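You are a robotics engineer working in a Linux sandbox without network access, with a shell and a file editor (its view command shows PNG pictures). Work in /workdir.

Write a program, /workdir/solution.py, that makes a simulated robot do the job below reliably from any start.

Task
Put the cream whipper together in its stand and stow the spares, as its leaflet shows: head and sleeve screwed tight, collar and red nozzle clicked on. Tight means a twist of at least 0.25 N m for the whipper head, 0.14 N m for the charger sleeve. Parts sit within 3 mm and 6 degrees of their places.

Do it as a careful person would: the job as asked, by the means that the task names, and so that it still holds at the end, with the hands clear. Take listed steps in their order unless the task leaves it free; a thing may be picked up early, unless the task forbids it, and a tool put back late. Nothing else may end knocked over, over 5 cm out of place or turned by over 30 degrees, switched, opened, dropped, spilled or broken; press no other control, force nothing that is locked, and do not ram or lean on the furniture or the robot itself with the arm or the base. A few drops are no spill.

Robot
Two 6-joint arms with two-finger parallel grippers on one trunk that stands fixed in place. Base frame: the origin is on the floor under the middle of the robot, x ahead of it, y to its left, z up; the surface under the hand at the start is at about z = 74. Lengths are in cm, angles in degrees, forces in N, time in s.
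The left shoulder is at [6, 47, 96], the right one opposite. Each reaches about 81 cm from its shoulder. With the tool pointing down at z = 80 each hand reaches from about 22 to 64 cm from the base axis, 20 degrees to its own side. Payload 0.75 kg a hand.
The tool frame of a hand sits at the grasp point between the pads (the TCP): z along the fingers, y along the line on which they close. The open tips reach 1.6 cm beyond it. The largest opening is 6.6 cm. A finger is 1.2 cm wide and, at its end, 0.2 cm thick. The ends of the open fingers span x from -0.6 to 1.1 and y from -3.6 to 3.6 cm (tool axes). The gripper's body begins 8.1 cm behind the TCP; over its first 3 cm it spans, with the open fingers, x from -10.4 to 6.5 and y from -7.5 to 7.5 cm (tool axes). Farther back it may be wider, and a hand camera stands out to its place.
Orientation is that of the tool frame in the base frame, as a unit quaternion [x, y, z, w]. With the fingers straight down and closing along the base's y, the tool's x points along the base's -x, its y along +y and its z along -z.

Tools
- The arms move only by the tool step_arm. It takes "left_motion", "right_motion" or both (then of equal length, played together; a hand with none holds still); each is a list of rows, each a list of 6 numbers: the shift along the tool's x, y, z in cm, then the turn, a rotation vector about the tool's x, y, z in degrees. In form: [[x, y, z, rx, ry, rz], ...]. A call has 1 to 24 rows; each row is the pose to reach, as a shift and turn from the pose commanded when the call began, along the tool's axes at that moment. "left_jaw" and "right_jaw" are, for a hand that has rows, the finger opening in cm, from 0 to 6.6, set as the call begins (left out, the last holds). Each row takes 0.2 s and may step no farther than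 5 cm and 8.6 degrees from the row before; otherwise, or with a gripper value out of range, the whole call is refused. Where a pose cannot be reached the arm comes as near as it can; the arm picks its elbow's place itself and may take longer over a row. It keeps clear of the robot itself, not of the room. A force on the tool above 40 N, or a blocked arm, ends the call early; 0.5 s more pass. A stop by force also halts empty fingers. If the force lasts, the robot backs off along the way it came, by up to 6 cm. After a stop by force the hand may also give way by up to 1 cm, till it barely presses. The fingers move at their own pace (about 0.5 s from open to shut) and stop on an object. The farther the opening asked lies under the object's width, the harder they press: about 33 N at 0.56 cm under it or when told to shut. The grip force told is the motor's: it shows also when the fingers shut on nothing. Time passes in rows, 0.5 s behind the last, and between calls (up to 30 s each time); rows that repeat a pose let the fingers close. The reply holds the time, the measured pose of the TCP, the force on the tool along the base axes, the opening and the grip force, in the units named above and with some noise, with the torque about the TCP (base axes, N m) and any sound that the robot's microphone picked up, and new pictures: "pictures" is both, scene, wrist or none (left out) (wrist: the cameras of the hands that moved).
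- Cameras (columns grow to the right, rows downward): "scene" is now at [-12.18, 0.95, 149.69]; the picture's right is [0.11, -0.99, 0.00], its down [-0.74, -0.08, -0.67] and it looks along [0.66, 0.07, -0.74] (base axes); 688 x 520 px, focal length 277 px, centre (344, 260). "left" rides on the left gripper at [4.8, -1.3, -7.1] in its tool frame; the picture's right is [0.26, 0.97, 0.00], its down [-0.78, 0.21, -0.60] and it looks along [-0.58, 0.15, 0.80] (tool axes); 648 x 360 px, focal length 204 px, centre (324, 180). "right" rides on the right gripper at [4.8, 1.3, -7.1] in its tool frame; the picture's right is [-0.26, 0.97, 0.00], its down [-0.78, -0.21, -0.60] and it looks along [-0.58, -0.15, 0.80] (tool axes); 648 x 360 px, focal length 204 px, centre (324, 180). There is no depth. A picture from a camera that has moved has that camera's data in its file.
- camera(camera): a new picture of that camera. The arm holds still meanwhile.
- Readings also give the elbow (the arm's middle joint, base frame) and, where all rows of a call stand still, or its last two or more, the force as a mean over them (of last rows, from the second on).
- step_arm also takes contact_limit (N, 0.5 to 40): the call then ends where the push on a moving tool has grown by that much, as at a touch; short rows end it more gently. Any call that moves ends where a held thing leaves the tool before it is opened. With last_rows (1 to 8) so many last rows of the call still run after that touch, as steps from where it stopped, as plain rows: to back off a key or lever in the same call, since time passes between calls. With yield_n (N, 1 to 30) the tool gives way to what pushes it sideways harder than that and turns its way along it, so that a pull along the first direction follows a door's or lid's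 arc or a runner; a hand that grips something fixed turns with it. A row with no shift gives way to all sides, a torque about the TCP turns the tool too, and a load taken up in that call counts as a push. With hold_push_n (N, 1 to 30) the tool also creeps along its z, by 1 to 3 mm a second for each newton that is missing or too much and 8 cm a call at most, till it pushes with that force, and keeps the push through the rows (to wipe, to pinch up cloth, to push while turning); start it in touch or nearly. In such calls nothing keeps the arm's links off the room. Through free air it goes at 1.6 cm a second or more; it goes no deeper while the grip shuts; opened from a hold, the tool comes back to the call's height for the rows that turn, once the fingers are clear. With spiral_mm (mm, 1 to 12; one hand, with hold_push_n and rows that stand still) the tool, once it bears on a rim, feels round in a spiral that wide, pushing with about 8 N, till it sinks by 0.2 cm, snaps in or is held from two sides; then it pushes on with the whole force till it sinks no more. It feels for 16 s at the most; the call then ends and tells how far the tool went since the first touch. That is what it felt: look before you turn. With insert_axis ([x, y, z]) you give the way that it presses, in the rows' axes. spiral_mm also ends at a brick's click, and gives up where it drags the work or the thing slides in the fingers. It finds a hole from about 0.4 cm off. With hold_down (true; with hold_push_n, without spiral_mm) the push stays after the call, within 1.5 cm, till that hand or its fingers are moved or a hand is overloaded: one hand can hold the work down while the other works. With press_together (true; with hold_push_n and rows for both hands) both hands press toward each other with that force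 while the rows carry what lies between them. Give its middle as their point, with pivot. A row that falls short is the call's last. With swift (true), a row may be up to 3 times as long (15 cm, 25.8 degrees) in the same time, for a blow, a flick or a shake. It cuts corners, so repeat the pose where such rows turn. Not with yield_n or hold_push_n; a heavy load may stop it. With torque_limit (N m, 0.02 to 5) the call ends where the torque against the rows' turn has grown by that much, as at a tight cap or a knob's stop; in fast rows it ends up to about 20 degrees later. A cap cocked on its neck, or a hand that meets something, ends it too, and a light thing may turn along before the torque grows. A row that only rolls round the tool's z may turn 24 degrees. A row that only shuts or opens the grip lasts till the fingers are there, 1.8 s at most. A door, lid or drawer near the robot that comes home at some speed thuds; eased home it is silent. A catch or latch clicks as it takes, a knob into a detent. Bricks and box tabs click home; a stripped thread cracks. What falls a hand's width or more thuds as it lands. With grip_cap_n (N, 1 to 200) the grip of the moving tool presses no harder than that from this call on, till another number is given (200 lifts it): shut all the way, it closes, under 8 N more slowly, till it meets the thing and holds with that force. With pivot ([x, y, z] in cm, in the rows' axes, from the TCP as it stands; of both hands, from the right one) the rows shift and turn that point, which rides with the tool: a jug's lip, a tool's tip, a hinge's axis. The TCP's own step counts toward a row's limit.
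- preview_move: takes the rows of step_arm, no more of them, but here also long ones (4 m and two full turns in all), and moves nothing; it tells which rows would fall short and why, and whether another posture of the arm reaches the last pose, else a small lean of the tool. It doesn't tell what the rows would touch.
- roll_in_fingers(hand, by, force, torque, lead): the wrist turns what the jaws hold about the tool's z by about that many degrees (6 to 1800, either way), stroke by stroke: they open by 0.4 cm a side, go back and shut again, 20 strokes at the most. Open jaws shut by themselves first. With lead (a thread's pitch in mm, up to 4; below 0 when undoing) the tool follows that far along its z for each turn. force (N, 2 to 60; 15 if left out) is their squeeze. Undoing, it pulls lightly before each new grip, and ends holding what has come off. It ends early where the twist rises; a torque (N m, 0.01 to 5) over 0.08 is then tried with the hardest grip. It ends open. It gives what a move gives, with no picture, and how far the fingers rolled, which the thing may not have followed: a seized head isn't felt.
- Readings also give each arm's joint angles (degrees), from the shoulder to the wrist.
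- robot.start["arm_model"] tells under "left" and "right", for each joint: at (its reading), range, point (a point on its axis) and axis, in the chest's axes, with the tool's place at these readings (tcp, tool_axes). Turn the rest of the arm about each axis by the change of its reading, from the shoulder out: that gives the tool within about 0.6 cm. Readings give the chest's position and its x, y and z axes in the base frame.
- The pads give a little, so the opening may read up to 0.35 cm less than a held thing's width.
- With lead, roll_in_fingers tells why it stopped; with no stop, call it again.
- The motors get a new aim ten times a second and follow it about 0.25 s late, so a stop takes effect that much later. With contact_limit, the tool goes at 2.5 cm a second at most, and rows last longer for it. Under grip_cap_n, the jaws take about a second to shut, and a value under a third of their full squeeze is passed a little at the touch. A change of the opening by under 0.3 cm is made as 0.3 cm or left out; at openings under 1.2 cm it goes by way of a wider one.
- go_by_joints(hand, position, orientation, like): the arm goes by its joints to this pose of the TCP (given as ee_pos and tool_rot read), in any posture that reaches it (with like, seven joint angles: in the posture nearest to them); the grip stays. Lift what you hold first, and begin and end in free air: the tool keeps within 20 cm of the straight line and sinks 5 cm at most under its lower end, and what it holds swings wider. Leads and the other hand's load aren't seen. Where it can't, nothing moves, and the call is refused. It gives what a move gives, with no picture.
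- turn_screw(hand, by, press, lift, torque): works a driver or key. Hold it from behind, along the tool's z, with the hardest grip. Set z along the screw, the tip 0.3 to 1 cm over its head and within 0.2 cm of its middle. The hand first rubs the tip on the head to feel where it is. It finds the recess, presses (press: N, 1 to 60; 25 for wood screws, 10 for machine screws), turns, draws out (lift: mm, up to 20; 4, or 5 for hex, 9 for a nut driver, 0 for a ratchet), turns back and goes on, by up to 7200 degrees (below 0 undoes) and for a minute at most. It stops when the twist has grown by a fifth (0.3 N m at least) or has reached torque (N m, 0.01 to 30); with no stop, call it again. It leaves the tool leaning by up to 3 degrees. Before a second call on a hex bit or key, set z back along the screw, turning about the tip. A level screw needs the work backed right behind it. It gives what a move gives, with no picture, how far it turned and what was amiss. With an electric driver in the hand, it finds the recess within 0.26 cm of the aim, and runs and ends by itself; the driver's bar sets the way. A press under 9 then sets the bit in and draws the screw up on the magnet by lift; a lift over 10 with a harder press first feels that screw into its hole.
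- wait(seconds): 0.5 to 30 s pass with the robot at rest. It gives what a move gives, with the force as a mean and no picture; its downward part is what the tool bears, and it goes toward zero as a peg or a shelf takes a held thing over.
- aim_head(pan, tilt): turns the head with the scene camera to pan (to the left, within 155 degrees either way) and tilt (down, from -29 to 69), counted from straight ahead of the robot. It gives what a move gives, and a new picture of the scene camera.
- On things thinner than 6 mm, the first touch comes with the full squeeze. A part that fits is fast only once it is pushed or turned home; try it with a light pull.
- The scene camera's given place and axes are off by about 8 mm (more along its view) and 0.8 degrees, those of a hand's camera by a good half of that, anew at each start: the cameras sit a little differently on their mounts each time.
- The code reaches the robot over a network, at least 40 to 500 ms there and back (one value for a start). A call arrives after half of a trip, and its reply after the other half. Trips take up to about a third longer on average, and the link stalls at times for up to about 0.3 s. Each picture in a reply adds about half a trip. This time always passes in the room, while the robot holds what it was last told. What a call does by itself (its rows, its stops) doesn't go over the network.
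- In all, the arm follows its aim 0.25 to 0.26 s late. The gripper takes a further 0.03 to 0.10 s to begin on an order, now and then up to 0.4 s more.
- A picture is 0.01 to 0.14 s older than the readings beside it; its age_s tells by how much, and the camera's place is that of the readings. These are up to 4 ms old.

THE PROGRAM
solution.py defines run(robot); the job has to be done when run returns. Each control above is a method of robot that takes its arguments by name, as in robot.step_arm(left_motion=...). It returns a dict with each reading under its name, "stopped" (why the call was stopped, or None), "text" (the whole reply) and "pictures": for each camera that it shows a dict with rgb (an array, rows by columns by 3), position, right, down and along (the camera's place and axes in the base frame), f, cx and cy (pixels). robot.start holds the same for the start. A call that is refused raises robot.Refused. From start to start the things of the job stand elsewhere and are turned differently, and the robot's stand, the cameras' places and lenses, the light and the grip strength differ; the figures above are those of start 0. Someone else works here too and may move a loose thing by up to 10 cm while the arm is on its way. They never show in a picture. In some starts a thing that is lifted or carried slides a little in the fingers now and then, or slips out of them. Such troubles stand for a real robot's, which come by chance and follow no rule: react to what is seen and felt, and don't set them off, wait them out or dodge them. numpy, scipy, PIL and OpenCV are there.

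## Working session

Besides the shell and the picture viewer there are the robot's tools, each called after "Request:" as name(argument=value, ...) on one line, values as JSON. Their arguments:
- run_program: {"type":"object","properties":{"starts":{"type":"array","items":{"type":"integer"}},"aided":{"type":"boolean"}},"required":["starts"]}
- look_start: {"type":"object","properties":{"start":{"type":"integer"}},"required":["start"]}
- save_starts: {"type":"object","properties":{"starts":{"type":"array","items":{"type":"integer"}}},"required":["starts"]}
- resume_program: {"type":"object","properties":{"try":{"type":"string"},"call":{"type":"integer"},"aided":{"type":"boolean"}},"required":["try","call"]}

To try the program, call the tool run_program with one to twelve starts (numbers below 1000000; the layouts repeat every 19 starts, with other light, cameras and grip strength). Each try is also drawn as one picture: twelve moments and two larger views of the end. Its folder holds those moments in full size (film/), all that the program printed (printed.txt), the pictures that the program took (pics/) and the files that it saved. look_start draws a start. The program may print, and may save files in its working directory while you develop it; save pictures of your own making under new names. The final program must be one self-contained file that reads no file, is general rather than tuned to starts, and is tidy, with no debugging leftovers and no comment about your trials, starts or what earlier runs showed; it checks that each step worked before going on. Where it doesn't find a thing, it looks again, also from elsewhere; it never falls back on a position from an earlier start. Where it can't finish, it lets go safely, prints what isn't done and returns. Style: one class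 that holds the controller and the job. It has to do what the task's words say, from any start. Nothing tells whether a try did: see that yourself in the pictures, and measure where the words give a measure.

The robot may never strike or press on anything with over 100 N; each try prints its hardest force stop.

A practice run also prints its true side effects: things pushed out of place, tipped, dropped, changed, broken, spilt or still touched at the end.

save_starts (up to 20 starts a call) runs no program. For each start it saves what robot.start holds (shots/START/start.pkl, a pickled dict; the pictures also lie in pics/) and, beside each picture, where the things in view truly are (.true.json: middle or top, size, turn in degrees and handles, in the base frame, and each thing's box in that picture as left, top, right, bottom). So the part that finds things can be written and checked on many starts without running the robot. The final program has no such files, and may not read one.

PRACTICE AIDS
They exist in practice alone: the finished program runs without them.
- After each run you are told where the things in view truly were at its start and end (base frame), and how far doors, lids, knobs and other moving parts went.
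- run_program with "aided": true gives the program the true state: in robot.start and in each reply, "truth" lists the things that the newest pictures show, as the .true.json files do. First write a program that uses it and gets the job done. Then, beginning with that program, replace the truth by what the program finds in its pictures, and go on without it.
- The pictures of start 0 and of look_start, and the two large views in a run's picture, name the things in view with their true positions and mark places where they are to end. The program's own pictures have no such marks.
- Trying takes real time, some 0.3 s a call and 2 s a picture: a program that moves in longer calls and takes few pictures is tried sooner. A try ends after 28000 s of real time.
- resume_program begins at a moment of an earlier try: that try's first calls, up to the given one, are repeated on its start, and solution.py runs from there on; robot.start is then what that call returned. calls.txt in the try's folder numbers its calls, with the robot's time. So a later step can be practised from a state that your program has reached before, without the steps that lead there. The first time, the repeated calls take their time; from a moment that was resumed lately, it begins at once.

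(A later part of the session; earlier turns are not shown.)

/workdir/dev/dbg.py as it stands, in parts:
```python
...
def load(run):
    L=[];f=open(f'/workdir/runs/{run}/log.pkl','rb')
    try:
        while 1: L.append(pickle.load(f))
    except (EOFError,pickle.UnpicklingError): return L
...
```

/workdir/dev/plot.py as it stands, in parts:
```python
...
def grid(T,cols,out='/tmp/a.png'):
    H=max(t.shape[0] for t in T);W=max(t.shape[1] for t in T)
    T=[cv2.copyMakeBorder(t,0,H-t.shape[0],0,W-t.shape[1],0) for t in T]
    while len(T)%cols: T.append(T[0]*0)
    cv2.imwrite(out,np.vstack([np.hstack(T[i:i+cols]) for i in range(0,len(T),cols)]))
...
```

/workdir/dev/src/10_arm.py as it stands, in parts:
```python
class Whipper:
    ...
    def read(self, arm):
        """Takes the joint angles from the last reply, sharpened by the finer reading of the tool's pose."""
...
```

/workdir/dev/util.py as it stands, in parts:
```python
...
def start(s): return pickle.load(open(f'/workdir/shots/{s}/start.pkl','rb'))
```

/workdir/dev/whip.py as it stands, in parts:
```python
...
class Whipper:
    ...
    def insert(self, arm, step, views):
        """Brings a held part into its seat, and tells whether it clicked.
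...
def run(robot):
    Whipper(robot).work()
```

Request:
run_program(starts=[112,113,114,115,116,117], aided=false)

```text
start 112: the program ran to its end; ended at 2278 s after 1026 calls; force stops 0; side effects: none; picture: runs/048_start112/film.png
truly, at the start (base frame, cm): whipper stand middle [49.8, 15.9, 76.3], turned -77.0 degrees; whipper flask middle [47.9, 36.9, 79.7], turned 177.0 degrees; neck seal middle [36.1, 23.4, 74.5], turned -7.0 degrees; white nozzle middle [31.4, -19.4, 75.1], turned -46.0 degrees; blue nozzle middle [37.7, 6.2, 75.1], turned -55.0 degrees; cream charger middle [65.0, -14.3, 77.2], turned 92.0 degrees; cream charger middle [37.6, -2.2, 77.2], turned -168.0 degrees; cream charger middle [41.5, -3.9, 77.2], turned -113.0 degrees; cream charger middle [28.8, 13.5, 77.2], turned 173.0 degrees; whipper head middle [33.0, 43.7, 76.6], turned 87.0 degrees; valve collar middle [71.2, 39.8, 75.0], turned 44.0 degrees; red nozzle middle [48.9, -2.5, 74.8], turned -143.0 degrees; charger sleeve middle [62.4, -21.9, 75.5], turned -45.0 degrees; cacao liqueur bottle middle [44.0, -26.0, 82.0], turned -90.0 degrees; charger block middle [44.0, -12.0, 76.0], turned -90.0 degrees; white rum bottle middle [53.0, -26.0, 82.0], turned -90.0 degrees
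truly, at the end (base frame, cm): whipper stand middle [49.8, 15.9, 76.3], turned -77.0 degrees; whipper flask middle [48.4, 22.3, 81.1], turned -134.0 degrees; white nozzle middle [47.8, 12.9, 76.5], turned 34.0 degrees; blue nozzle middle [49.0, 8.0, 76.5], turned -46.0 degrees; cream charger middle [54.4, 7.7, 78.6], turned 142.0 degrees; cream charger middle [52.5, 15.4, 78.6], turned -108.0 degrees; cream charger middle [53.4, 11.6, 78.6], turned -53.0 degrees; whipper head middle [48.7, 23.1, 88.2], turned -17.0 degrees; valve collar middle [46.7, 22.8, 89.6], turned -138.0 degrees; red nozzle middle [46.7, 22.8, 91.4], turned 54.0 degrees; charger sleeve middle [49.8, 21.9, 92.4], turned 59.0 degrees; brass jigger middle [34.0, -34.5, 77.7], turned -90.0 degrees; blue curacao bottle middle [44.0, -34.5, 82.0], turned -90.0 degrees; dust cover middle [33.0, -64.5, 77.0], turned -90.0 degrees; cacao liqueur bottle middle [44.0, -26.0, 82.0], turned -90.0 degrees; dust cover middle [33.0, -71.3, 77.0], turned -90.0 degrees
Trouble: the flask isn't where it was.

start 113: the program ran to its end; ended at 2281 s after 912 calls; force stops 0; side effects: none; picture: runs/048_start113/film.png
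truly, at the start (base frame, cm): whipper stand middle [48.9, 12.3, 76.3], turned -89.0 degrees; whipper flask middle [39.2, 39.4, 79.7], turned 135.0 degrees; neck seal middle [30.0, 35.7, 74.5], turned -75.0 degrees; valve pin middle [46.5, -5.0, 74.8], turned -1.0 degrees; white nozzle middle [30.4, 23.6, 75.1], turned -138.0 degrees; blue nozzle middle [34.2, 18.8, 75.1], turned -122.0 degrees; cream charger middle [63.1, -12.7, 77.2], turned 174.0 degrees; cream charger middle [61.8, -17.2, 77.2], turned 42.0 degrees; cream charger middle [31.4, 6.1, 77.2], turned -160.0 degrees; cream charger middle [36.6, 0.8, 77.2], turned 157.0 degrees; whipper head middle [50.1, 41.4, 76.6], turned -140.0 degrees; valve collar middle [36.5, 8.5, 75.0], turned -3.0 degrees; red nozzle middle [33.2, -3.1, 74.8], turned 94.0 degrees; charger sleeve middle [36.7, -23.8, 75.5], turned 61.0 degrees; charger block middle [41.9, -11.2, 76.0], turned -84.0 degrees; cacao liqueur bottle middle [44.0, -31.0, 82.0], turned -90.0 degrees
truly, at the end (base frame, cm): whipper stand middle [48.9, 12.3, 76.3], turned -89.0 degrees; whipper flask middle [48.7, 18.8, 81.1], turned 98.0 degrees; white nozzle middle [46.3, 9.7, 76.5], turned 22.0 degrees; blue nozzle middle [46.4, 4.7, 76.5], turned 139.0 degrees; cream charger middle [51.6, 3.2, 78.7], turned 172.0 degrees; cream charger middle [51.6, 7.3, 78.6], turned 111.0 degrees; cream charger middle [51.5, 11.3, 78.6], turned -163.0 degrees; whipper head middle [48.6, 19.6, 88.2], turned 8.0 degrees; valve collar middle [47.0, 18.5, 89.6], turned -169.0 degrees; red nozzle middle [47.0, 18.5, 91.4], turned -161.0 degrees; charger sleeve middle [50.1, 19.0, 92.4], turned 32.0 degrees; brass jigger middle [34.0, -39.5, 77.7], turned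 -90.0 degrees; blue curacao bottle middle [44.0, -39.5, 82.0], turned -90.0 degrees; cacao liqueur bottle middle [44.0, -31.0, 82.0], turned -90.0 degrees; dust cover middle [33.0, -69.5, 77.0], turned -90.0 degrees; banana liqueur bottle middle [53.0, -39.5, 82.0], turned -90.0 degrees
Trouble: the head slipped out of the fingers.
Trouble: the pin has moved.
Trouble: the pin isn't where it was.

start 114: the program ran to its end; ended at 1650 s after 791 calls; force stops 0; side effects: none; picture: runs/048_start114/film.png
truly, at the start (base frame, cm): whipper stand middle [46.3, 15.6, 76.3], turned -85.0 degrees; whipper flask middle [35.5, 33.6, 79.7], turned 44.0 degrees; neck seal middle [26.4, 44.2, 74.5], turned -22.0 degrees; valve pin middle [47.6, -15.7, 74.8], turned 91.0 degrees; white nozzle middle [31.2, -23.1, 75.1], turned 123.0 degrees; blue nozzle middle [29.8, 12.2, 75.1], turned 81.0 degrees; cream charger middle [36.7, 2.5, 77.2], turned -155.0 degrees; cream charger middle [36.1, 15.7, 77.2], turned 180.0 degrees; cream charger middle [37.3, 7.3, 77.2], turned 10.0 degrees; cream charger middle [46.7, 0.4, 77.2], turned -176.0 degrees; whipper head middle [46.6, 41.3, 76.6], turned -95.0 degrees; valve collar middle [34.3, 43.1, 75.0], turned -149.0 degrees; red nozzle middle [37.1, -17.5, 74.8], turned -27.0 degrees; charger sleeve middle [30.0, -4.2, 75.5], turned 164.0 degrees; cacao liqueur bottle middle [39.0, -26.0, 82.0], turned -90.0 degrees; white rum bottle middle [48.0, -26.0, 82.0], turned -90.0 degrees
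truly, at the end (base frame, cm): whipper stand middle [46.3, 15.7, 76.3], turned -85.0 degrees; whipper flask middle [45.6, 22.2, 81.1], turned -40.0 degrees; white nozzle middle [44.0, 12.9, 76.5], turned -110.0 degrees; blue nozzle middle [44.4, 8.0, 76.5], turned -120.0 degrees; cream charger middle [49.3, 10.9, 78.6], turned -105.0 degrees; cream charger middle [48.9, 14.9, 78.6], turned -153.0 degrees; cream charger middle [49.7, 6.9, 78.6], turned 154.0 degrees; whipper head middle [45.6, 23.1, 88.2], turned 0.0 degrees; valve collar middle [43.9, 22.2, 89.6], turned 177.0 degrees; red nozzle middle [43.9, 22.2, 91.4], turned 173.0 degrees; charger sleeve middle [47.1, 22.2, 92.4], turned 72.0 degrees; blue curacao bottle middle [39.0, -34.5, 82.0], turned -90.0 degrees; brass jigger middle [29.0, -34.5, 77.7], turned -90.0 degrees; dust cover middle [28.0, -64.5, 77.0], turned -90.0 degrees; cacao liqueur bottle middle [39.0, -26.0, 82.0], turned -90.0 degrees; banana liqueur bottle middle [48.0, -34.5, 82.0], turned -90.0 degrees

start 115: the program ran to its end; ended at 1793 s after 799 calls; force stops 0; side effects: none; picture: runs/048_start115/film.png
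truly, at the start (base frame, cm): whipper stand middle [50.0, 1.5, 76.3], turned -88.0 degrees; whipper flask middle [36.7, 13.0, 79.7], turned -156.0 degrees; neck seal middle [57.1, 32.2, 74.5], turned 169.0 degrees; valve pin middle [37.5, -7.9, 74.8], turned -145.0 degrees; white nozzle middle [42.1, 23.7, 75.1], turned -76.0 degrees; blue nozzle middle [35.0, 3.9, 75.1], turned 137.0 degrees; cream charger middle [36.3, -12.8, 77.2], turned -53.0 degrees; cream charger middle [52.0, -15.6, 77.2], turned 58.0 degrees; cream charger middle [41.7, -29.3, 77.2], turned 159.0 degrees; cream charger middle [30.3, -9.5, 77.2], turned 18.0 degrees; whipper head middle [32.9, 23.4, 76.6], turned 10.0 degrees; valve collar middle [41.1, 28.4, 75.0], turned 26.0 degrees; red nozzle middle [51.3, 19.8, 74.8], turned 93.0 degrees; charger sleeve middle [37.9, -2.3, 75.5], turned 39.0 degrees; charger block middle [44.0, -22.0, 76.0], turned -90.0 degrees; cacao liqueur bottle middle [44.0, -36.0, 82.0], turned -90.0 degrees
truly, at the end (base frame, cm): whipper stand middle [50.0, 1.5, 76.3], turned -89.0 degrees; whipper flask middle [49.8, 7.9, 81.1], turned -93.0 degrees; white nozzle middle [47.5, -1.1, 76.5], turned -120.0 degrees; blue nozzle middle [47.6, -6.1, 76.5], turned 117.0 degrees; cream charger middle [52.6, 0.5, 78.6], turned 17.0 degrees; cream charger middle [52.8, -3.5, 78.6], turned 99.0 degrees; cream charger middle [52.8, -7.5, 78.6], turned -101.0 degrees; whipper head middle [49.3, 8.7, 88.2], turned 34.0 degrees; valve collar middle [48.4, 7.0, 89.6], turned 178.0 degrees; red nozzle middle [48.4, 7.0, 91.4], turned -179.0 degrees; charger sleeve middle [51.0, 8.8, 92.4], turned -163.0 degrees; brass jigger middle [34.0, -44.5, 77.7], turned -90.0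 degrees; blue curacao bottle middle [44.0, -44.5, 82.0], turned -90.0 degrees; cacao liqueur bottle middle [44.0, -36.0, 82.0], turned -90.0 degrees; banana liqueur bottle middle [53.0, -44.5, 82.0], turned -90.0 degrees; white rum bottle middle [53.0, -36.0, 82.0], turned -90.0 degrees

start 116: the program ran to its end; ended at 1755 s after 761 calls; force stops 0; side effects: none; picture: runs/048_start116/film.png
truly, at the start (base frame, cm): whipper stand middle [47.6, 2.1, 76.3], turned -91.0 degrees; whipper flask middle [43.6, 18.4, 79.7], turned 176.0 degrees; neck seal middle [31.8, 11.8, 74.5], turned 49.0 degrees; valve pin middle [37.5, -16.5, 74.8], turned -154.0 degrees; white nozzle middle [44.1, -33.9, 75.1], turned 94.0 degrees; blue nozzle middle [45.5, -17.3, 75.1], turned -20.0 degrees; cream charger middle [34.4, -9.9, 77.2], turned 20.0 degrees; cream charger middle [30.0, -15.6, 77.2], turned 41.0 degrees; cream charger middle [29.0, -2.6, 77.2], turned 144.0 degrees; cream charger middle [37.2, -33.0, 77.2], turned 159.0 degrees; whipper head middle [52.5, 29.5, 76.6], turned 139.0 degrees; valve collar middle [44.1, 29.4, 75.0], turned -165.0 degrees; red nozzle middle [25.8, 24.2, 74.8], turned -109.0 degrees; charger sleeve middle [36.9, -1.7, 75.5], turned 160.0 degrees; cacao liqueur bottle middle [39.0, -41.0, 82.0], turned -90.0 degrees; white rum bottle middle [48.0, -41.0, 82.0], turned -90.0 degrees
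truly, at the end (base frame, cm): whipper stand middle [47.5, 2.1, 76.3], turned -91.0 degrees; whipper flask middle [47.5, 8.7, 81.1], turned 82.0 degrees; white nozzle middle [44.9, -0.4, 76.5], turned -116.0 degrees; blue nozzle middle [44.8, -5.3, 76.5], turned 10.0 degrees; cream charger middle [50.1, 1.1, 78.6], turned 100.0 degrees; cream charger middle [50.1, -2.8, 78.6], turned -49.0 degrees; cream charger middle [50.0, -6.9, 78.6], turned -61.0 degrees; whipper head middle [47.2, 9.5, 88.2], turned 22.0 degrees; valve collar middle [45.9, 8.0, 89.6], turned -175.0 degrees; red nozzle middle [45.9, 8.0, 91.4], turned -177.0 degrees; charger sleeve middle [48.9, 9.2, 92.4], turned -155.0 degrees; blue curacao bottle middle [39.0, -49.5, 82.0], turned -90.0 degrees; cacao liqueur bottle middle [39.0, -41.0, 82.0], turned -90.0 degrees; brass jigger middle [29.0, -49.5, 77.7], turned -90.0 degrees; banana liqueur bottle middle [48.0, -49.5, 82.0], turned -90.0 degrees; white rum bottle middle [48.0, -41.0, 82.0], turned -90.0 degrees

start 117: the program ran to its end; ended at 1838 s after 754 calls; force stops 1, the hardest at 40 N; side effects: none; picture: runs/048_start117/film.png
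truly, at the start (base frame, cm): whipper stand middle [40.0, 3.0, 76.3], turned -91.0 degrees; whipper flask middle [46.4, 25.8, 79.7], turned 112.0 degrees; neck seal middle [28.8, 13.5, 74.5], turned -163.0 degrees; valve pin middle [54.3, -17.5, 74.8], turned -56.0 degrees; white nozzle middle [28.2, 30.0, 75.1], turned -81.0 degrees; blue nozzle middle [48.8, 32.5, 75.1], turned -121.0 degrees; cream charger middle [25.1, -10.5, 77.2], turned 44.0 degrees; cream charger middle [29.1, 21.2, 77.2], turned -27.0 degrees; cream charger middle [32.0, -8.9, 77.2], turned 79.0 degrees; cream charger middle [41.4, 18.9, 77.2], turned 25.0 degrees; whipper head middle [29.2, 39.3, 76.6], turned 26.0 degrees; valve collar middle [29.5, 2.5, 75.0], turned 144.0 degrees; red nozzle middle [28.3, -2.2, 74.8], turned -2.0 degrees; charger sleeve middle [37.8, 26.4, 75.5], turned 81.0 degrees; charger block middle [39.0, -17.0, 76.0], turned -90.0 degrees; cacao liqueur bottle middle [39.0, -31.0, 82.0], turned -90.0 degrees
truly, at the end (base frame, cm): whipper stand middle [40.0, 3.0, 76.3], turned -91.0 degrees; whipper flask middle [40.0, 9.5, 81.1], turned 82.0 degrees; white nozzle middle [37.3, 0.5, 76.5], turned 70.0 degrees; blue nozzle middle [37.2, -4.4, 76.5], turned 129.0 degrees; cream charger middle [42.4, -2.1, 78.6], turned -55.0 degrees; cream charger middle [42.5, 1.8, 78.6], turned 9.0 degrees; cream charger middle [42.4, -6.0, 78.6], turned 105.0 degrees; whipper head middle [40.1, 10.4, 88.2], turned -4.0 degrees; valve collar middle [38.3, 9.6, 89.6], turned 164.0 degrees; red nozzle middle [38.3, 9.6, 91.4], turned -152.0 degrees; charger sleeve middle [41.5, 9.4, 92.4], turned 166.0 degrees; blue curacao bottle middle [39.0, -39.5, 82.0], turned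 -90.0 degrees; brass jigger middle [29.0, -39.5, 77.7], turned -90.0 degrees; cacao liqueur bottle middle [39.0, -31.0, 82.0], turned -90.0 degrees; banana liqueur bottle middle [48.0, -39.5, 82.0], turned -90.0 degrees; dust cover middle [28.0, -69.5, 77.0], turned -90.0 degrees
```

```bash
cd /workdir; md5sum solution.py; for r in runs/048_*; do echo -n "$r:$(ls $r/pics 2>/dev/null | wc -l) "; done; echo; ls runs/048_start113/pics | grep png | sed -n '20,30p' | tr '\n' ' '; for r in 112 113 117; do echo; echo $r; awk '{c=($4=="camera")?"C":"."; if(NR%10==1) printf " %d:",NR; printf c} END{print ""}' runs/048_start$r/calls.txt | fold -w 210; done; grep -v "step_arm$\|camera$\|wait$" runs/048_start117/calls.txt
```

```text
109725f44fe8aab2f933f431b7925fda  solution.py
runs/048_start112:486 runs/048_start113:364 runs/048_start114:300 runs/048_start115:308 runs/048_start116:294 runs/048_start117:284 
072_right.png 076_right.png 079_right.png 083_right.png 086_right.png 089_scene.png 092_right.png 094_right.png 098_left.png 100_left.png 103_left.png 
112
 1:....C..C.. 11:C..C..C..C 21:...C..C... 31:C.....C..C 41:..C..C..C. 51:.C..C..C.. 61:C..C..C.C. 71:C.C.C.C.C. 81:.C.C.C.C.C 91:.C.C..C.C. 101:C.C...C.C. 111:C.C.C.C..C 121:..C.C..C.C 131:.C...C.C.C 141:.C...C
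..C. 151:C..C...C.. 161:C.C..C..C. 171:.C.C.C.C.C 181:.C..C.C.C. 191:C.C...C.C. 201:.C.C.C.C.. 211:.C..C.C.C. 221:.C..C.C..C 231:.C.C..C..C 241:.C.C.C.C.. 251:C..C.C.C.C 261:.C.C.C.C.C 271:.C..C.C.C. 281:C.C.C.
C..C 291:........C. 301:......C..C 311:.C.C.C.C.. 321:C......C.. 331:.......C.C 341:.......... 351:....C.C... 361:.......... 371:.C.C.C.C.C 381:.C..C..... 391:.C........ 401:C..C...... 411:.......... 421:......
.... 431:.......... 441:.......... 451:.......... 461:.......... 471:.......... 481:.......... 491:..C..C.... 501:.......... 511:.....C..C. 521:C..C.C.C.. 531:.C........ 541:C......... 551:.C.C.C.C.. 561:.C....
.... 571:C.......C. 581:C.C.C..C.. 591:....C..... 601:......C.C. 611:..C.C..C.C 621:.C.C...C.. 631:.....C.... 641:.......C.C 651:.C.C.C.C.. 661:C......C.. 671:........C. 681:.C....C..C 691:...C...... 701:..C...
.... 711:.C.C.C.C.. 721:C......C.. 731:.......... 741:....C.C... 751:.......... 761:.......... 771:.......... 781:.......... 791:.......... 801:.......... 811:.......... 821:.....C..C. 831:...C.C...C 841:.C.C.C
..C. 851:.....C.... 861:.....C..C. 871:.C.C.C.C.. 881:C.......C. 891:.........C 901:..C...C.C. 911:..C.C.C..C 921:..C....... 931:.C........ 941:..C..C...C 951:.C...C.C.C 961:..C..C.... 971:...C...... 981:....C.
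.C.. 991:.C..C.C.C. 1001:..C......C 1011:.......... 1021:.C.C..

113
 1:....C..C.. 11:C..C..C..C 21:...C..C... 31:C.....C..C 41:..C..C..C. 51:.C..C..C.. 61:C..C..C.C. 71:C.C..C.C.C 81:.C..C..... 91:C........C 101:..C.C.C.C. 111:C..C...... 121:.C........ 131:C.C....... 141:......
C.C. 151:.......... 161:....C.C.C. 171:C.C.C...C. 181:.....C..C. 191:C..C.C.C.C 201:.C.C..C... 211:C....C.... 221:...C.C.... 231:.......... 241:.......... 251:.......... 261:.......... 271:.......... 281:......
.... 291:.......... 301:.......... 311:.......... 321:.....C..C. 331:.......... 341:......C..C 351:...C.C...C 361:.C..C...C. 371:C.C.C.C.C. 381:C..C....C. 391:C.C..C.... 401:C......C.. 411:.....C.C.C 421:.C..C.
.... 431:...C...... 441:....C.C.C. 451:.C.C.C...C 461:......C... 471:.......... 481:C.C....C.. 491:C...C..... 501:.C.......C 511:.C...C.C.C 521:..C...C... 531:......C... 541:.......C.C 551:.C.C.C..C. 561:..C...
.... 571:C......... 581:.C.C..C.C. 591:.C....C... 601:....C..... 611:...C.C.C.. 621:C...C..... 631:..C....... 641:.......... 651:C..C...... 661:.......... 671:.......... 681:.......... 691:.......... 701:......
.... 711:.......... 721:.......... 731:......C..C 741:.C.C.C.C.. 751:C......C.. 761:......C..C 771:.C..C..C.C 781:...C.....C 791:.......... 801:C.C.C.C.C. 811:.C...C.... 821:....C..... 831:.....C..C. 841:...C.C
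.C.C 851:...C...... 861:.C........ 871:...C.C.C.C 881:.C.C...C.. 891:.....C.... 901:......C..C 911:..

117
 1:....C..C.. 11:C..C..C..C 21:...C..C... 31:C.....C..C 41:..C..C..C. 51:.C..C..C.. 61:C..C..C.C. 71:C.C.C.C... 81:C.......C. 91:........C. 101:C.C..C.C.C 111:...C....C. 121:........C. 131:C......... 141:....C.
C... 151:.......... 161:C.C.C.C.C. 171:.C..C..... 181:..C....... 191:.C..C..... 201:.......... 211:.......... 221:.......... 231:.......... 241:.......... 251:.......... 261:.......... 271:.......... 281:.....C
.C.. 291:.......... 301:.......C.C 311:..C..C.C.C 321:..C....... 331:C......... 341:.C.C....C. 351:C.C.C..C.. 361:.....C.... 371:........C. 381:C...C.C.C. 391:C...C..... 401:...C...... 411:.......C.C 421:...C.C
.C.C 431:..C......C 441:.........C 451:..C.C.C..C 461:.C..C..C.. 471:....C..... 481:........C. 491:C......... 501:.......... 511:.......... 521:.......... 531:.......... 541:.......... 551:.......... 561:......
.... 571:.....C..C. 581:C.C..C.C.C 591:..C...C... 601:...C...... 611:..C.C..C.C 621:..C.C...C. 631:.....C.... 641:....C.C... 651:C..C.C.C.. 661:C....C.... 671:......C..C 681:.C.C.C.C.. 691:C........C 701:......
.... 711:C..C...C.. 721:C..C.C...C 731:........C. 741:.........C 751:.C..
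1 1.6 s aim_head
```

```bash
cd /workdir; for r in 114 115 116; do echo $r; awk 'NR>140&&NR<=540{c=($4=="camera")?"C":"."; if(NR%10==1) printf " %d:",NR; printf c} END{print ""}' runs/048_start$r/calls.txt | fold -w 210; done
```

```text
114
 141:...C.C.... 151:.........C 161:..C.C.C.C. 171:C...C..... 181:....C..... 191:...C.C.... 201:.......... 211:.......... 221:.......... 231:.......... 241:.......... 251:.......... 261:.......... 271:..........
 281:C.C....... 291:.......C.. 301:C...C.C... 311:C......C.. 321:......C..C 331:.C.C..C... 341:....C..... 351:....C.C.C. 361:C.C.C..C.. 371:.....C.... 381:......C.C. 391:....C..C.. 401:C.....C... 411:.....C.C.C
 421:..C....C.. 431:......C... 441:........C. 451:C.C.C.C.C. 461:..C....... 471:.C........ 481:.C.C...C.C 491:.C..C.C.C. 501:C..C...... 511:.C........ 521:...C.C.... 531:..........
115
 141:.........C 151:..C....... 161:......C.C. 171:C.C.C.C..C 181:....C..... 191:....C..C.. 201:.......... 211:.......... 221:.......... 231:.......... 241:.......... 251:.......... 261:.......... 271:..........
 281:.......... 291:.........C 301:..C....... 311:.......C.C 321:..C.C....C 331:..C.C.C... 341:C........C 351:.......... 361:C..C..C.C. 371:C.C...C... 381:...C.C.... 391:........C. 401:C.C.C.C.C. 411:.C.......C
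 421:.C........ 431:....C.C... 441:C.C...C.C. 451:C.C..C.... 461:...C...... 471:...C.C..C. 481:C..C..C.C. 491:.C.......C 501:.......... 511:..C.C..... 521:.......... 531:..........
116
 141:.C..C..... 151:.......C.C 161:.......... 171:....C.C.C. 181:C.C.C..C.. 191:......C... 201:.....C..C. 211:.......... 221:.......... 231:.......... 241:.......... 251:.......... 261:.......... 271:..........
 281:.......... 291:.......C.. 301:C......... 311:......C..C 321:...C.C.C.C 331:..C.....C. 341:........C. 351:.C...C.C.C 361:.C....C... 371:...C...... 381:........C. 391:C.C.C.C.C. 401:..C......C 411:.........C
 421:.C...C.C.. 431:C..C.C.C.. 441:.C.....C.. 451:.......C.. 461:C...C.C.C. 471:.C...C.... 481:C......... 491:...C.C.... 501:.......... 511:.......... 521:.......... 531:..........
```

```bash
cd /workdir; cat > dev/hid.py <<'E'
import cv2,glob,json,numpy as np,sys
sys.path.insert(0,'/workdir/dev')
from plot import grid
def tile(run,n,size=200,half=62):
    f=glob.glob(f'/workdir/runs/{run}/pics/{n:03d}_*.png')[0];im=cv2.imread(f);j=json.load(open(f[:-3]+'json'))
    up=np.degrees(np.arctan2(j['right'][2],-j['down'][2]))
    M=cv2.getRotationMatrix2D((324,119),up,size/2/half);M[:,2]+=[size/2-324,size/2-119]
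    im=cv2.warpAffine(im,M,(size,size),flags=cv2.INTER_CUBIC);im=np.uint8(255*(im/255.)**.7)
    cv2.putText(im,'%s #%d'%(run[-3:],n),(2,13),0,.45,(0,0,255));return im
if __name__=='__main__':
    P={112:(380,382,556,558,716,718),113:(202,204,449,452,590,592),114:(169,171,359,361,496,498),115:(175,177,371,373,484,487),116:(183,185,395,397,465,467),117:(169,172,351,353,457,460)}
    grid([tile('048_start%d'%s,n) for s,N in P.items() for n in N],6)
E
./py dev/hid.py
```

```text
Traceback (most recent call last):
  File "/workdir/dev/hid.py", line 12, in <module>
    grid([tile('048_start%d'%s,n) for s,N in P.items() for n in N],6)
          ~~~~^^^^^^^^^^^^^^^^^^^
  File "/workdir/dev/hid.py", line 5, in tile
    f=glob.glob(f'/workdir/runs/{run}/pics/{n:03d}_*.png')[0];im=cv2.imread(f);j=json.load(open(f[:-3]+'json'))
      ~~~~~~~~~~~~~~~~~~~~~~~~~~~~~~~~~~~~~~~~~~~~~~~~~~~~^^^
IndexError: list index out of range
```

View /tmp/a.png

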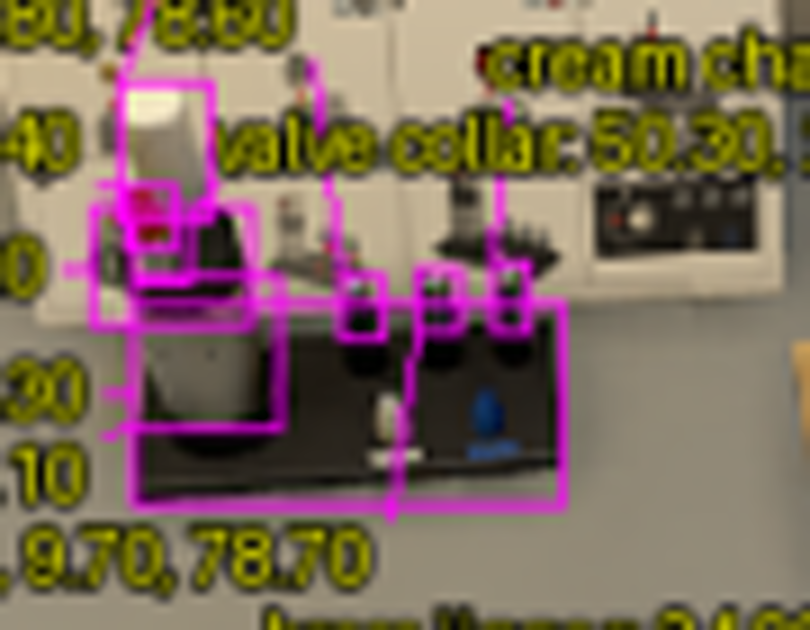

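```bash
cd /workdir; ./py - <<'E'
s=open('/workdir/dev/hid.py').read()
s=s.replace("f=glob.glob(f'/workdir/runs/{run}/pics/{n:03d}_*.png')[0];","C=[int(l.split()[0]) for l in open(f'/workdir/runs/{run}/calls.txt') if 'camera' in l];F=sorted(glob.glob(f'/workdir/runs/{run}/pics/*.png'),key=lambda p:int(p.split('/')[-1].split('_')[0]))[-len(C):];f=F[C.index(n)];")
open('/workdir/dev/hid.py','w').write(s)
E
./py dev/hid.py && echo made
```

```text
Traceback (most recent call last):
  File "/workdir/dev/hid.py", line 12, in <module>
    grid([tile('048_start%d'%s,n) for s,N in P.items() for n in N],6)
          ~~~~^^^^^^^^^^^^^^^^^^^
  File "/workdir/dev/hid.py", line 5, in tile
    C=[int(l.split()[0]) for l in open(f'/workdir/runs/{run}/calls.txt') if 'camera' in l];F=sorted(glob.glob(f'/workdir/runs/{run}/pics/*.png'),key=lambda p:int(p.split('/')[-1].split('_')[0]))[-len(C):];f=F[C.index(n)];im=cv2.imread(f);j=json.load(open(f[:-3]+'json'))
                                                                                                                                                                                                                 ~~~~~~~^^^
ValueError: 590 is not in list
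```

View /tmp/a.png

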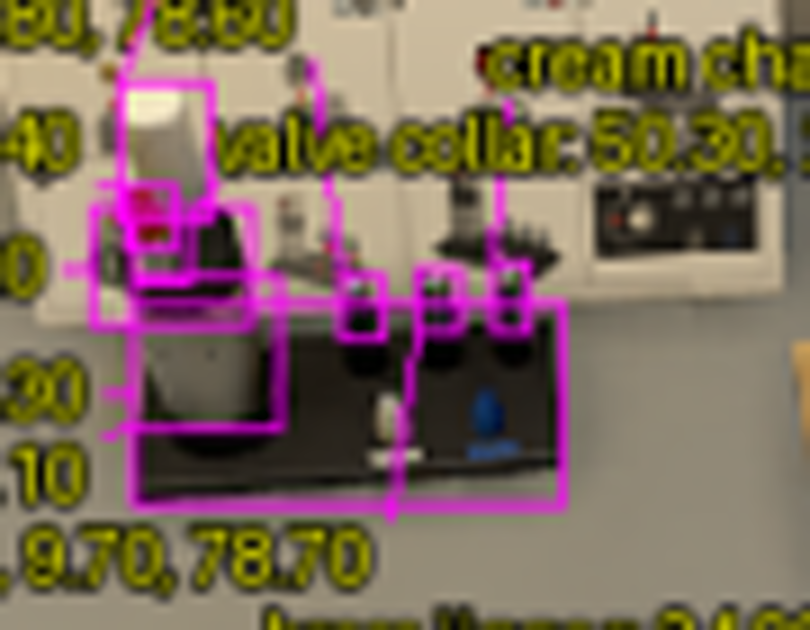

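```bash
cd /workdir; ./py - <<'E'
s=open('/workdir/dev/hid.py').read()
s=s.replace("f=F[C.index(n)]","n=min(C,key=lambda c:abs(c-n));f=F[C.index(n)]")
s=s[:s.index("    P={")]+"""    P={112:(372,374,552,554,712,714),113:(202,204,445,447,582,584),114:(160,163,355,357,482,484),115:(167,169,361,364,474,476),116:(175,177,389,391,455,461),117:(161,163,342,344,450,453)}
    grid([tile('048_start%d'%s,n) for s,N in P.items() for n in N],6,'/tmp/hid.png')
"""
open('/workdir/dev/hid.py','w').write(s)
E
./py dev/hid.py && ls -la /tmp/hid.png
```

```text
-rw-r--r-- 1 agent agent 2291302 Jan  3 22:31 /tmp/hid.png
```

View /tmp/hid.png

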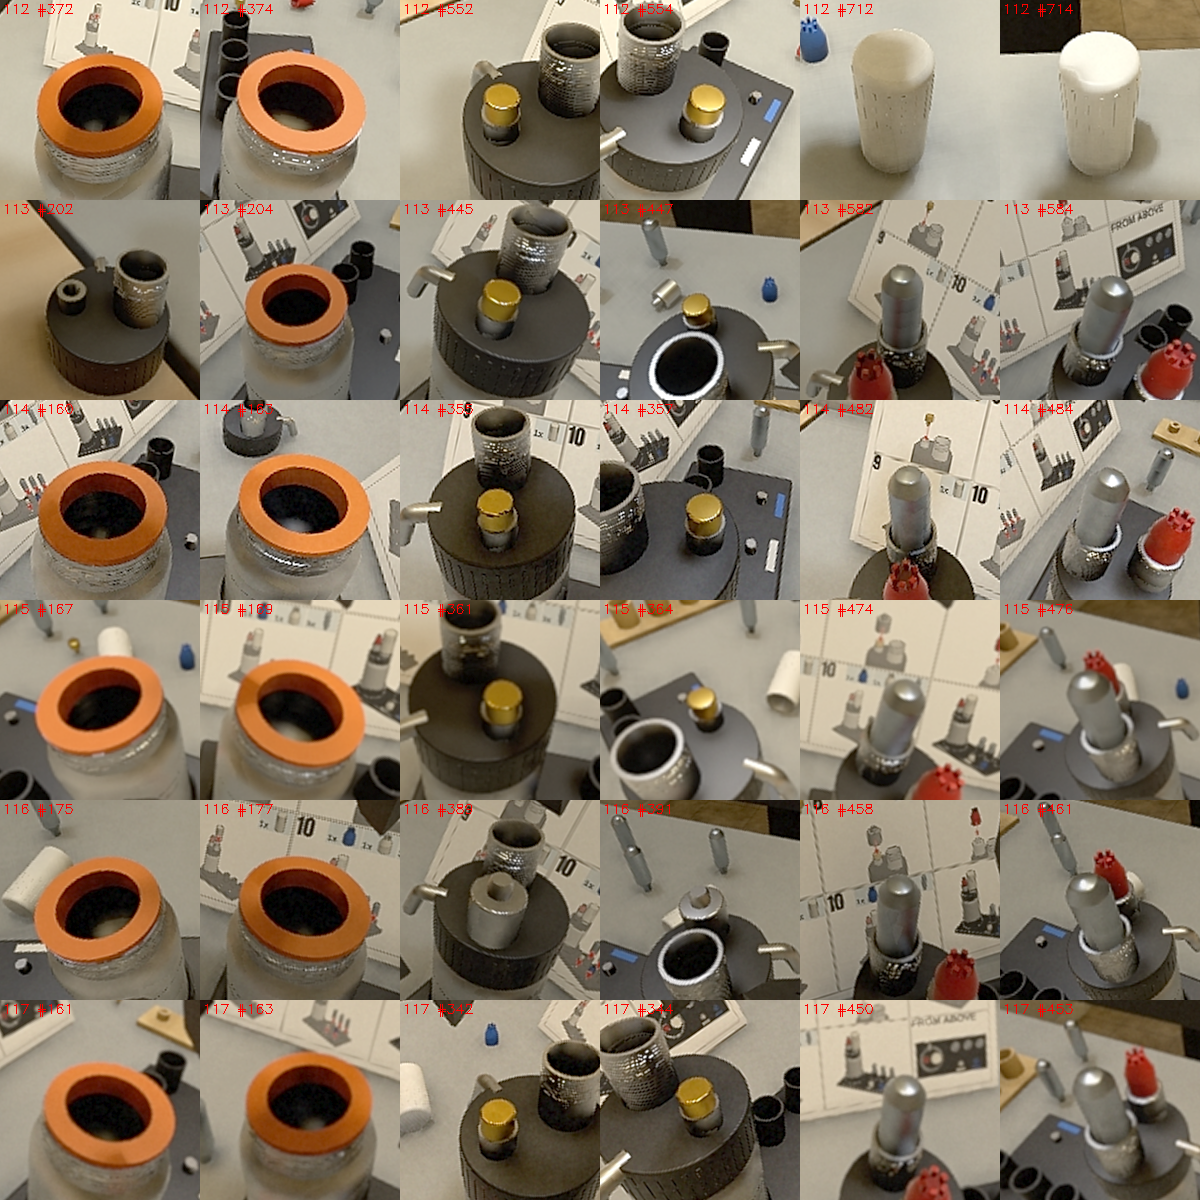

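```bash
cd /workdir; ./py - <<'E'
import sys;sys.path.insert(0,'/workdir/dev')
from hid import *
T=[tile('048_start116',n) for n in (350,352)]+[tile('048_start112',n) for n in (648,650,716,718)]
T+=[tile('048_start113',n,200,170) for n in (169,171,179,186,189,191,194,196,198,200,202,207)]
grid(T,6,'/tmp/hid2.png')
E
awk 'NR>=284&&NR<=310{printf "%d:%.1f%s ", $1,$2-p,($4=="camera")?"C":""} {p=$2}' runs/048_start117/calls.txt; echo;  awk 'NR>=356&&NR<=420{printf "%d:%.1f%s ", $1,$2-p,($4=="camera")?"C":""} {p=$2}' runs/048_start117/calls.txt
```

```text
284:2.7 285:3.0 286:0.3C 287:4.5 288:0.4C 289:2.9 290:6.0 291:2.0 292:2.1 293:2.3 294:1.6 295:1.7 296:2.3 297:2.0 298:2.1 299:1.5 300:2.1 301:1.3 302:1.2 303:1.4 304:1.7 305:2.7 306:2.9 307:1.7 308:0.4C 309:4.0 310:0.4C 
356:1.8 357:5.3 358:0.4C 359:2.1 360:2.5 361:1.6 362:2.3 363:2.7 364:5.7 365:2.9 366:0.4C 367:2.7 368:1.8 369:1.6 370:2.1 371:1.5 372:1.4 373:1.5 374:1.3 375:1.6 376:2.5 377:3.1 378:1.7 379:0.4C 380:4.9 381:0.4C 382:5.9 383:1.8 384:5.3 385:0.4C 386:5.7 387:0.4C 388:4.8 389:0.4C 390:5.0 391:0.4C 392:1.8 393:5.7 394:4.9 395:0.3C 396:1.9 397:2.5 398:1.7 399:1.6 400:2.4 401:2.6 402:5.7 403:1.5 404:0.4C 405:2.6 406:1.7 407:1.6 408:2.1 409:1.7 410:1.7 411:1.9 412:1.9 413:1.3 414:2.1 415:2.5 416:5.0 417:1.7 418:0.3C 419:5.1 420:0.4C 
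```

View /tmp/hid2.png

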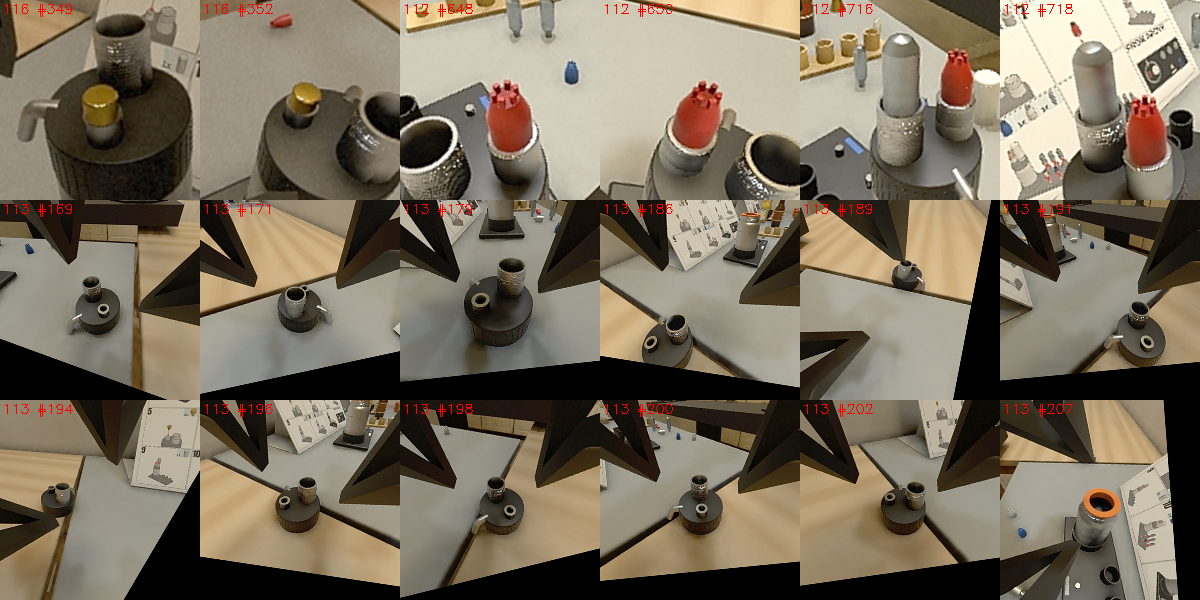

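```bash
cd /workdir; cat > solution.py <<'E'
def run(robot):
    print(robot.start['stopped'],[l for l in robot.start['text'].split('\n') if 'stop' in l or '_force' in l or 'torque' in l])
E
```

```text
(no output)
```

Request:
resume_program(try="048_start117", call=304)

```text
start 117: the program ran to its end; ended at 735 s after 0 calls; force stops 1, the hardest at 40 N; side effects: none; picture: runs/049_start117/film.png
truly, at the start (base frame, cm): whipper stand middle [40.0, 3.0, 76.3], turned -91.0 degrees; whipper flask middle [46.4, 25.8, 79.7], turned 112.0 degrees; neck seal middle [28.8, 13.5, 74.5], turned -163.0 degrees; valve pin middle [54.3, -17.5, 74.8], turned -56.0 degrees; white nozzle middle [28.2, 30.0, 75.1], turned -81.0 degrees; blue nozzle middle [48.8, 32.5, 75.1], turned -121.0 degrees; cream charger middle [25.1, -10.5, 77.2], turned 44.0 degrees; cream charger middle [29.1, 21.2, 77.2], turned -27.0 degrees; cream charger middle [32.0, -8.9, 77.2], turned 79.0 degrees; cream charger middle [41.4, 18.9, 77.2], turned 25.0 degrees; whipper head middle [29.2, 39.3, 76.6], turned 26.0 degrees; valve collar middle [29.5, 2.5, 75.0], turned 144.0 degrees; red nozzle middle [28.3, -2.2, 74.8], turned -2.0 degrees; charger sleeve middle [37.8, 26.4, 75.5], turned 81.0 degrees; charger block middle [39.0, -17.0, 76.0], turned -90.0 degrees; cacao liqueur bottle middle [39.0, -31.0, 82.0], turned -90.0 degrees
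truly, at the end (base frame, cm): whipper stand middle [40.0, 3.0, 76.3], turned -91.0 degrees; whipper flask middle [40.0, 9.4, 81.1], turned 87.0 degrees; neck seal middle [40.1, 9.4, 86.6], turned -160.0 degrees; valve pin middle [54.3, -17.5, 74.8], turned -56.0 degrees; white nozzle middle [28.2, 30.0, 75.1], turned -81.0 degrees; blue nozzle middle [48.8, 32.5, 75.1], turned -121.0 degrees; cream charger middle [25.1, -10.5, 77.2], turned 44.0 degrees; cream charger middle [29.1, 21.2, 77.2], turned -27.0 degrees; cream charger middle [32.0, -8.9, 77.2], turned 79.0 degrees; cream charger middle [41.4, 18.9, 77.2], turned 25.0 degrees; whipper head middle [40.0, 10.3, 88.2], turned 3.0 degrees; valve collar middle [29.5, 2.5, 75.0], turned 144.0 degrees; red nozzle middle [28.3, -2.2, 74.8], turned -2.0 degrees; charger sleeve middle [37.8, 26.4, 75.5], turned 81.0 degrees; whipper leaflet middle [65.1, 11.5, 87.3], turned -90.0 degrees; charger block middle [39.0, -17.0, 76.0], turned -90.0 degrees
None ['left_force: [1.1, -1.7, -0.6]', 'left_ft_torque: [-0.1, 0.0, -0.1]', 'left_grasp_force: 0.0', 'right_force: [0.7, 0.3, -0.6]', 'right_ft_torque: [-0.01, -0.07, -0.04]', 'right_grasp_force: 0.0', 'stops so far: 1, the hardest at 40 N']
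```

Request:
resume_program(try="048_start117", call=297)

```text
start 117: the program ran to its end; ended at 724 s after 0 calls; force stops 0; side effects: cw head is still touched; picture: runs/050_start117/film.png
truly, at the start (base frame, cm): whipper stand middle [40.0, 3.0, 76.3], turned -91.0 degrees; whipper flask middle [46.4, 25.8, 79.7], turned 112.0 degrees; neck seal middle [28.8, 13.5, 74.5], turned -163.0 degrees; valve pin middle [54.3, -17.5, 74.8], turned -56.0 degrees; white nozzle middle [28.2, 30.0, 75.1], turned -81.0 degrees; blue nozzle middle [48.8, 32.5, 75.1], turned -121.0 degrees; cream charger middle [25.1, -10.5, 77.2], turned 44.0 degrees; cream charger middle [29.1, 21.2, 77.2], turned -27.0 degrees; cream charger middle [32.0, -8.9, 77.2], turned 79.0 degrees; cream charger middle [41.4, 18.9, 77.2], turned 25.0 degrees; whipper head middle [29.2, 39.3, 76.6], turned 26.0 degrees; valve collar middle [29.5, 2.5, 75.0], turned 144.0 degrees; red nozzle middle [28.3, -2.2, 74.8], turned -2.0 degrees; charger sleeve middle [37.8, 26.4, 75.5], turned 81.0 degrees; charger block middle [39.0, -17.0, 76.0], turned -90.0 degrees; cacao liqueur bottle middle [39.0, -31.0, 82.0], turned -90.0 degrees
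truly, at the end (base frame, cm): whipper stand middle [40.0, 3.0, 76.3], turned -91.0 degrees; whipper flask middle [40.1, 9.4, 81.1], turned 110.0 degrees; neck seal middle [40.1, 9.4, 86.6], turned -137.0 degrees; valve pin middle [54.3, -17.5, 74.8], turned -56.0 degrees; white nozzle middle [28.2, 30.0, 75.1], turned -81.0 degrees; blue nozzle middle [48.8, 32.5, 75.1], turned -121.0 degrees; cream charger middle [25.1, -10.5, 77.2], turned 44.0 degrees; cream charger middle [29.1, 21.2, 77.2], turned -27.0 degrees; cream charger middle [32.0, -8.9, 77.2], turned 79.0 degrees; cream charger middle [41.4, 18.9, 77.2], turned 25.0 degrees; whipper head middle [39.7, 10.2, 88.2], turned 27.0 degrees; valve collar middle [29.5, 2.5, 75.0], turned 144.0 degrees; red nozzle middle [28.3, -2.2, 74.8], turned -2.0 degrees; charger sleeve middle [37.8, 26.4, 75.5], turned 81.0 degrees; whipper leaflet middle [65.1, 11.5, 87.3], turned -90.0 degrees; charger block middle [39.0, -17.0, 76.0], turned -90.0 degrees
None ['left_force: [2.3, -2.3, 25.5]', 'left_ft_torque: [-0.2, -0.02, 0.36]', 'left_grasp_force: 28.6', 'right_force: [-1.3, 0.8, -0.5]', 'right_ft_torque: [0.0, 0.05, -0.02]', 'right_grasp_force: 0.1']
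```

```bash
cd /workdir; cp dev/final_044.py solution.py; md5sum solution.py
```

```text
109725f44fe8aab2f933f431b7925fda  solution.py
```

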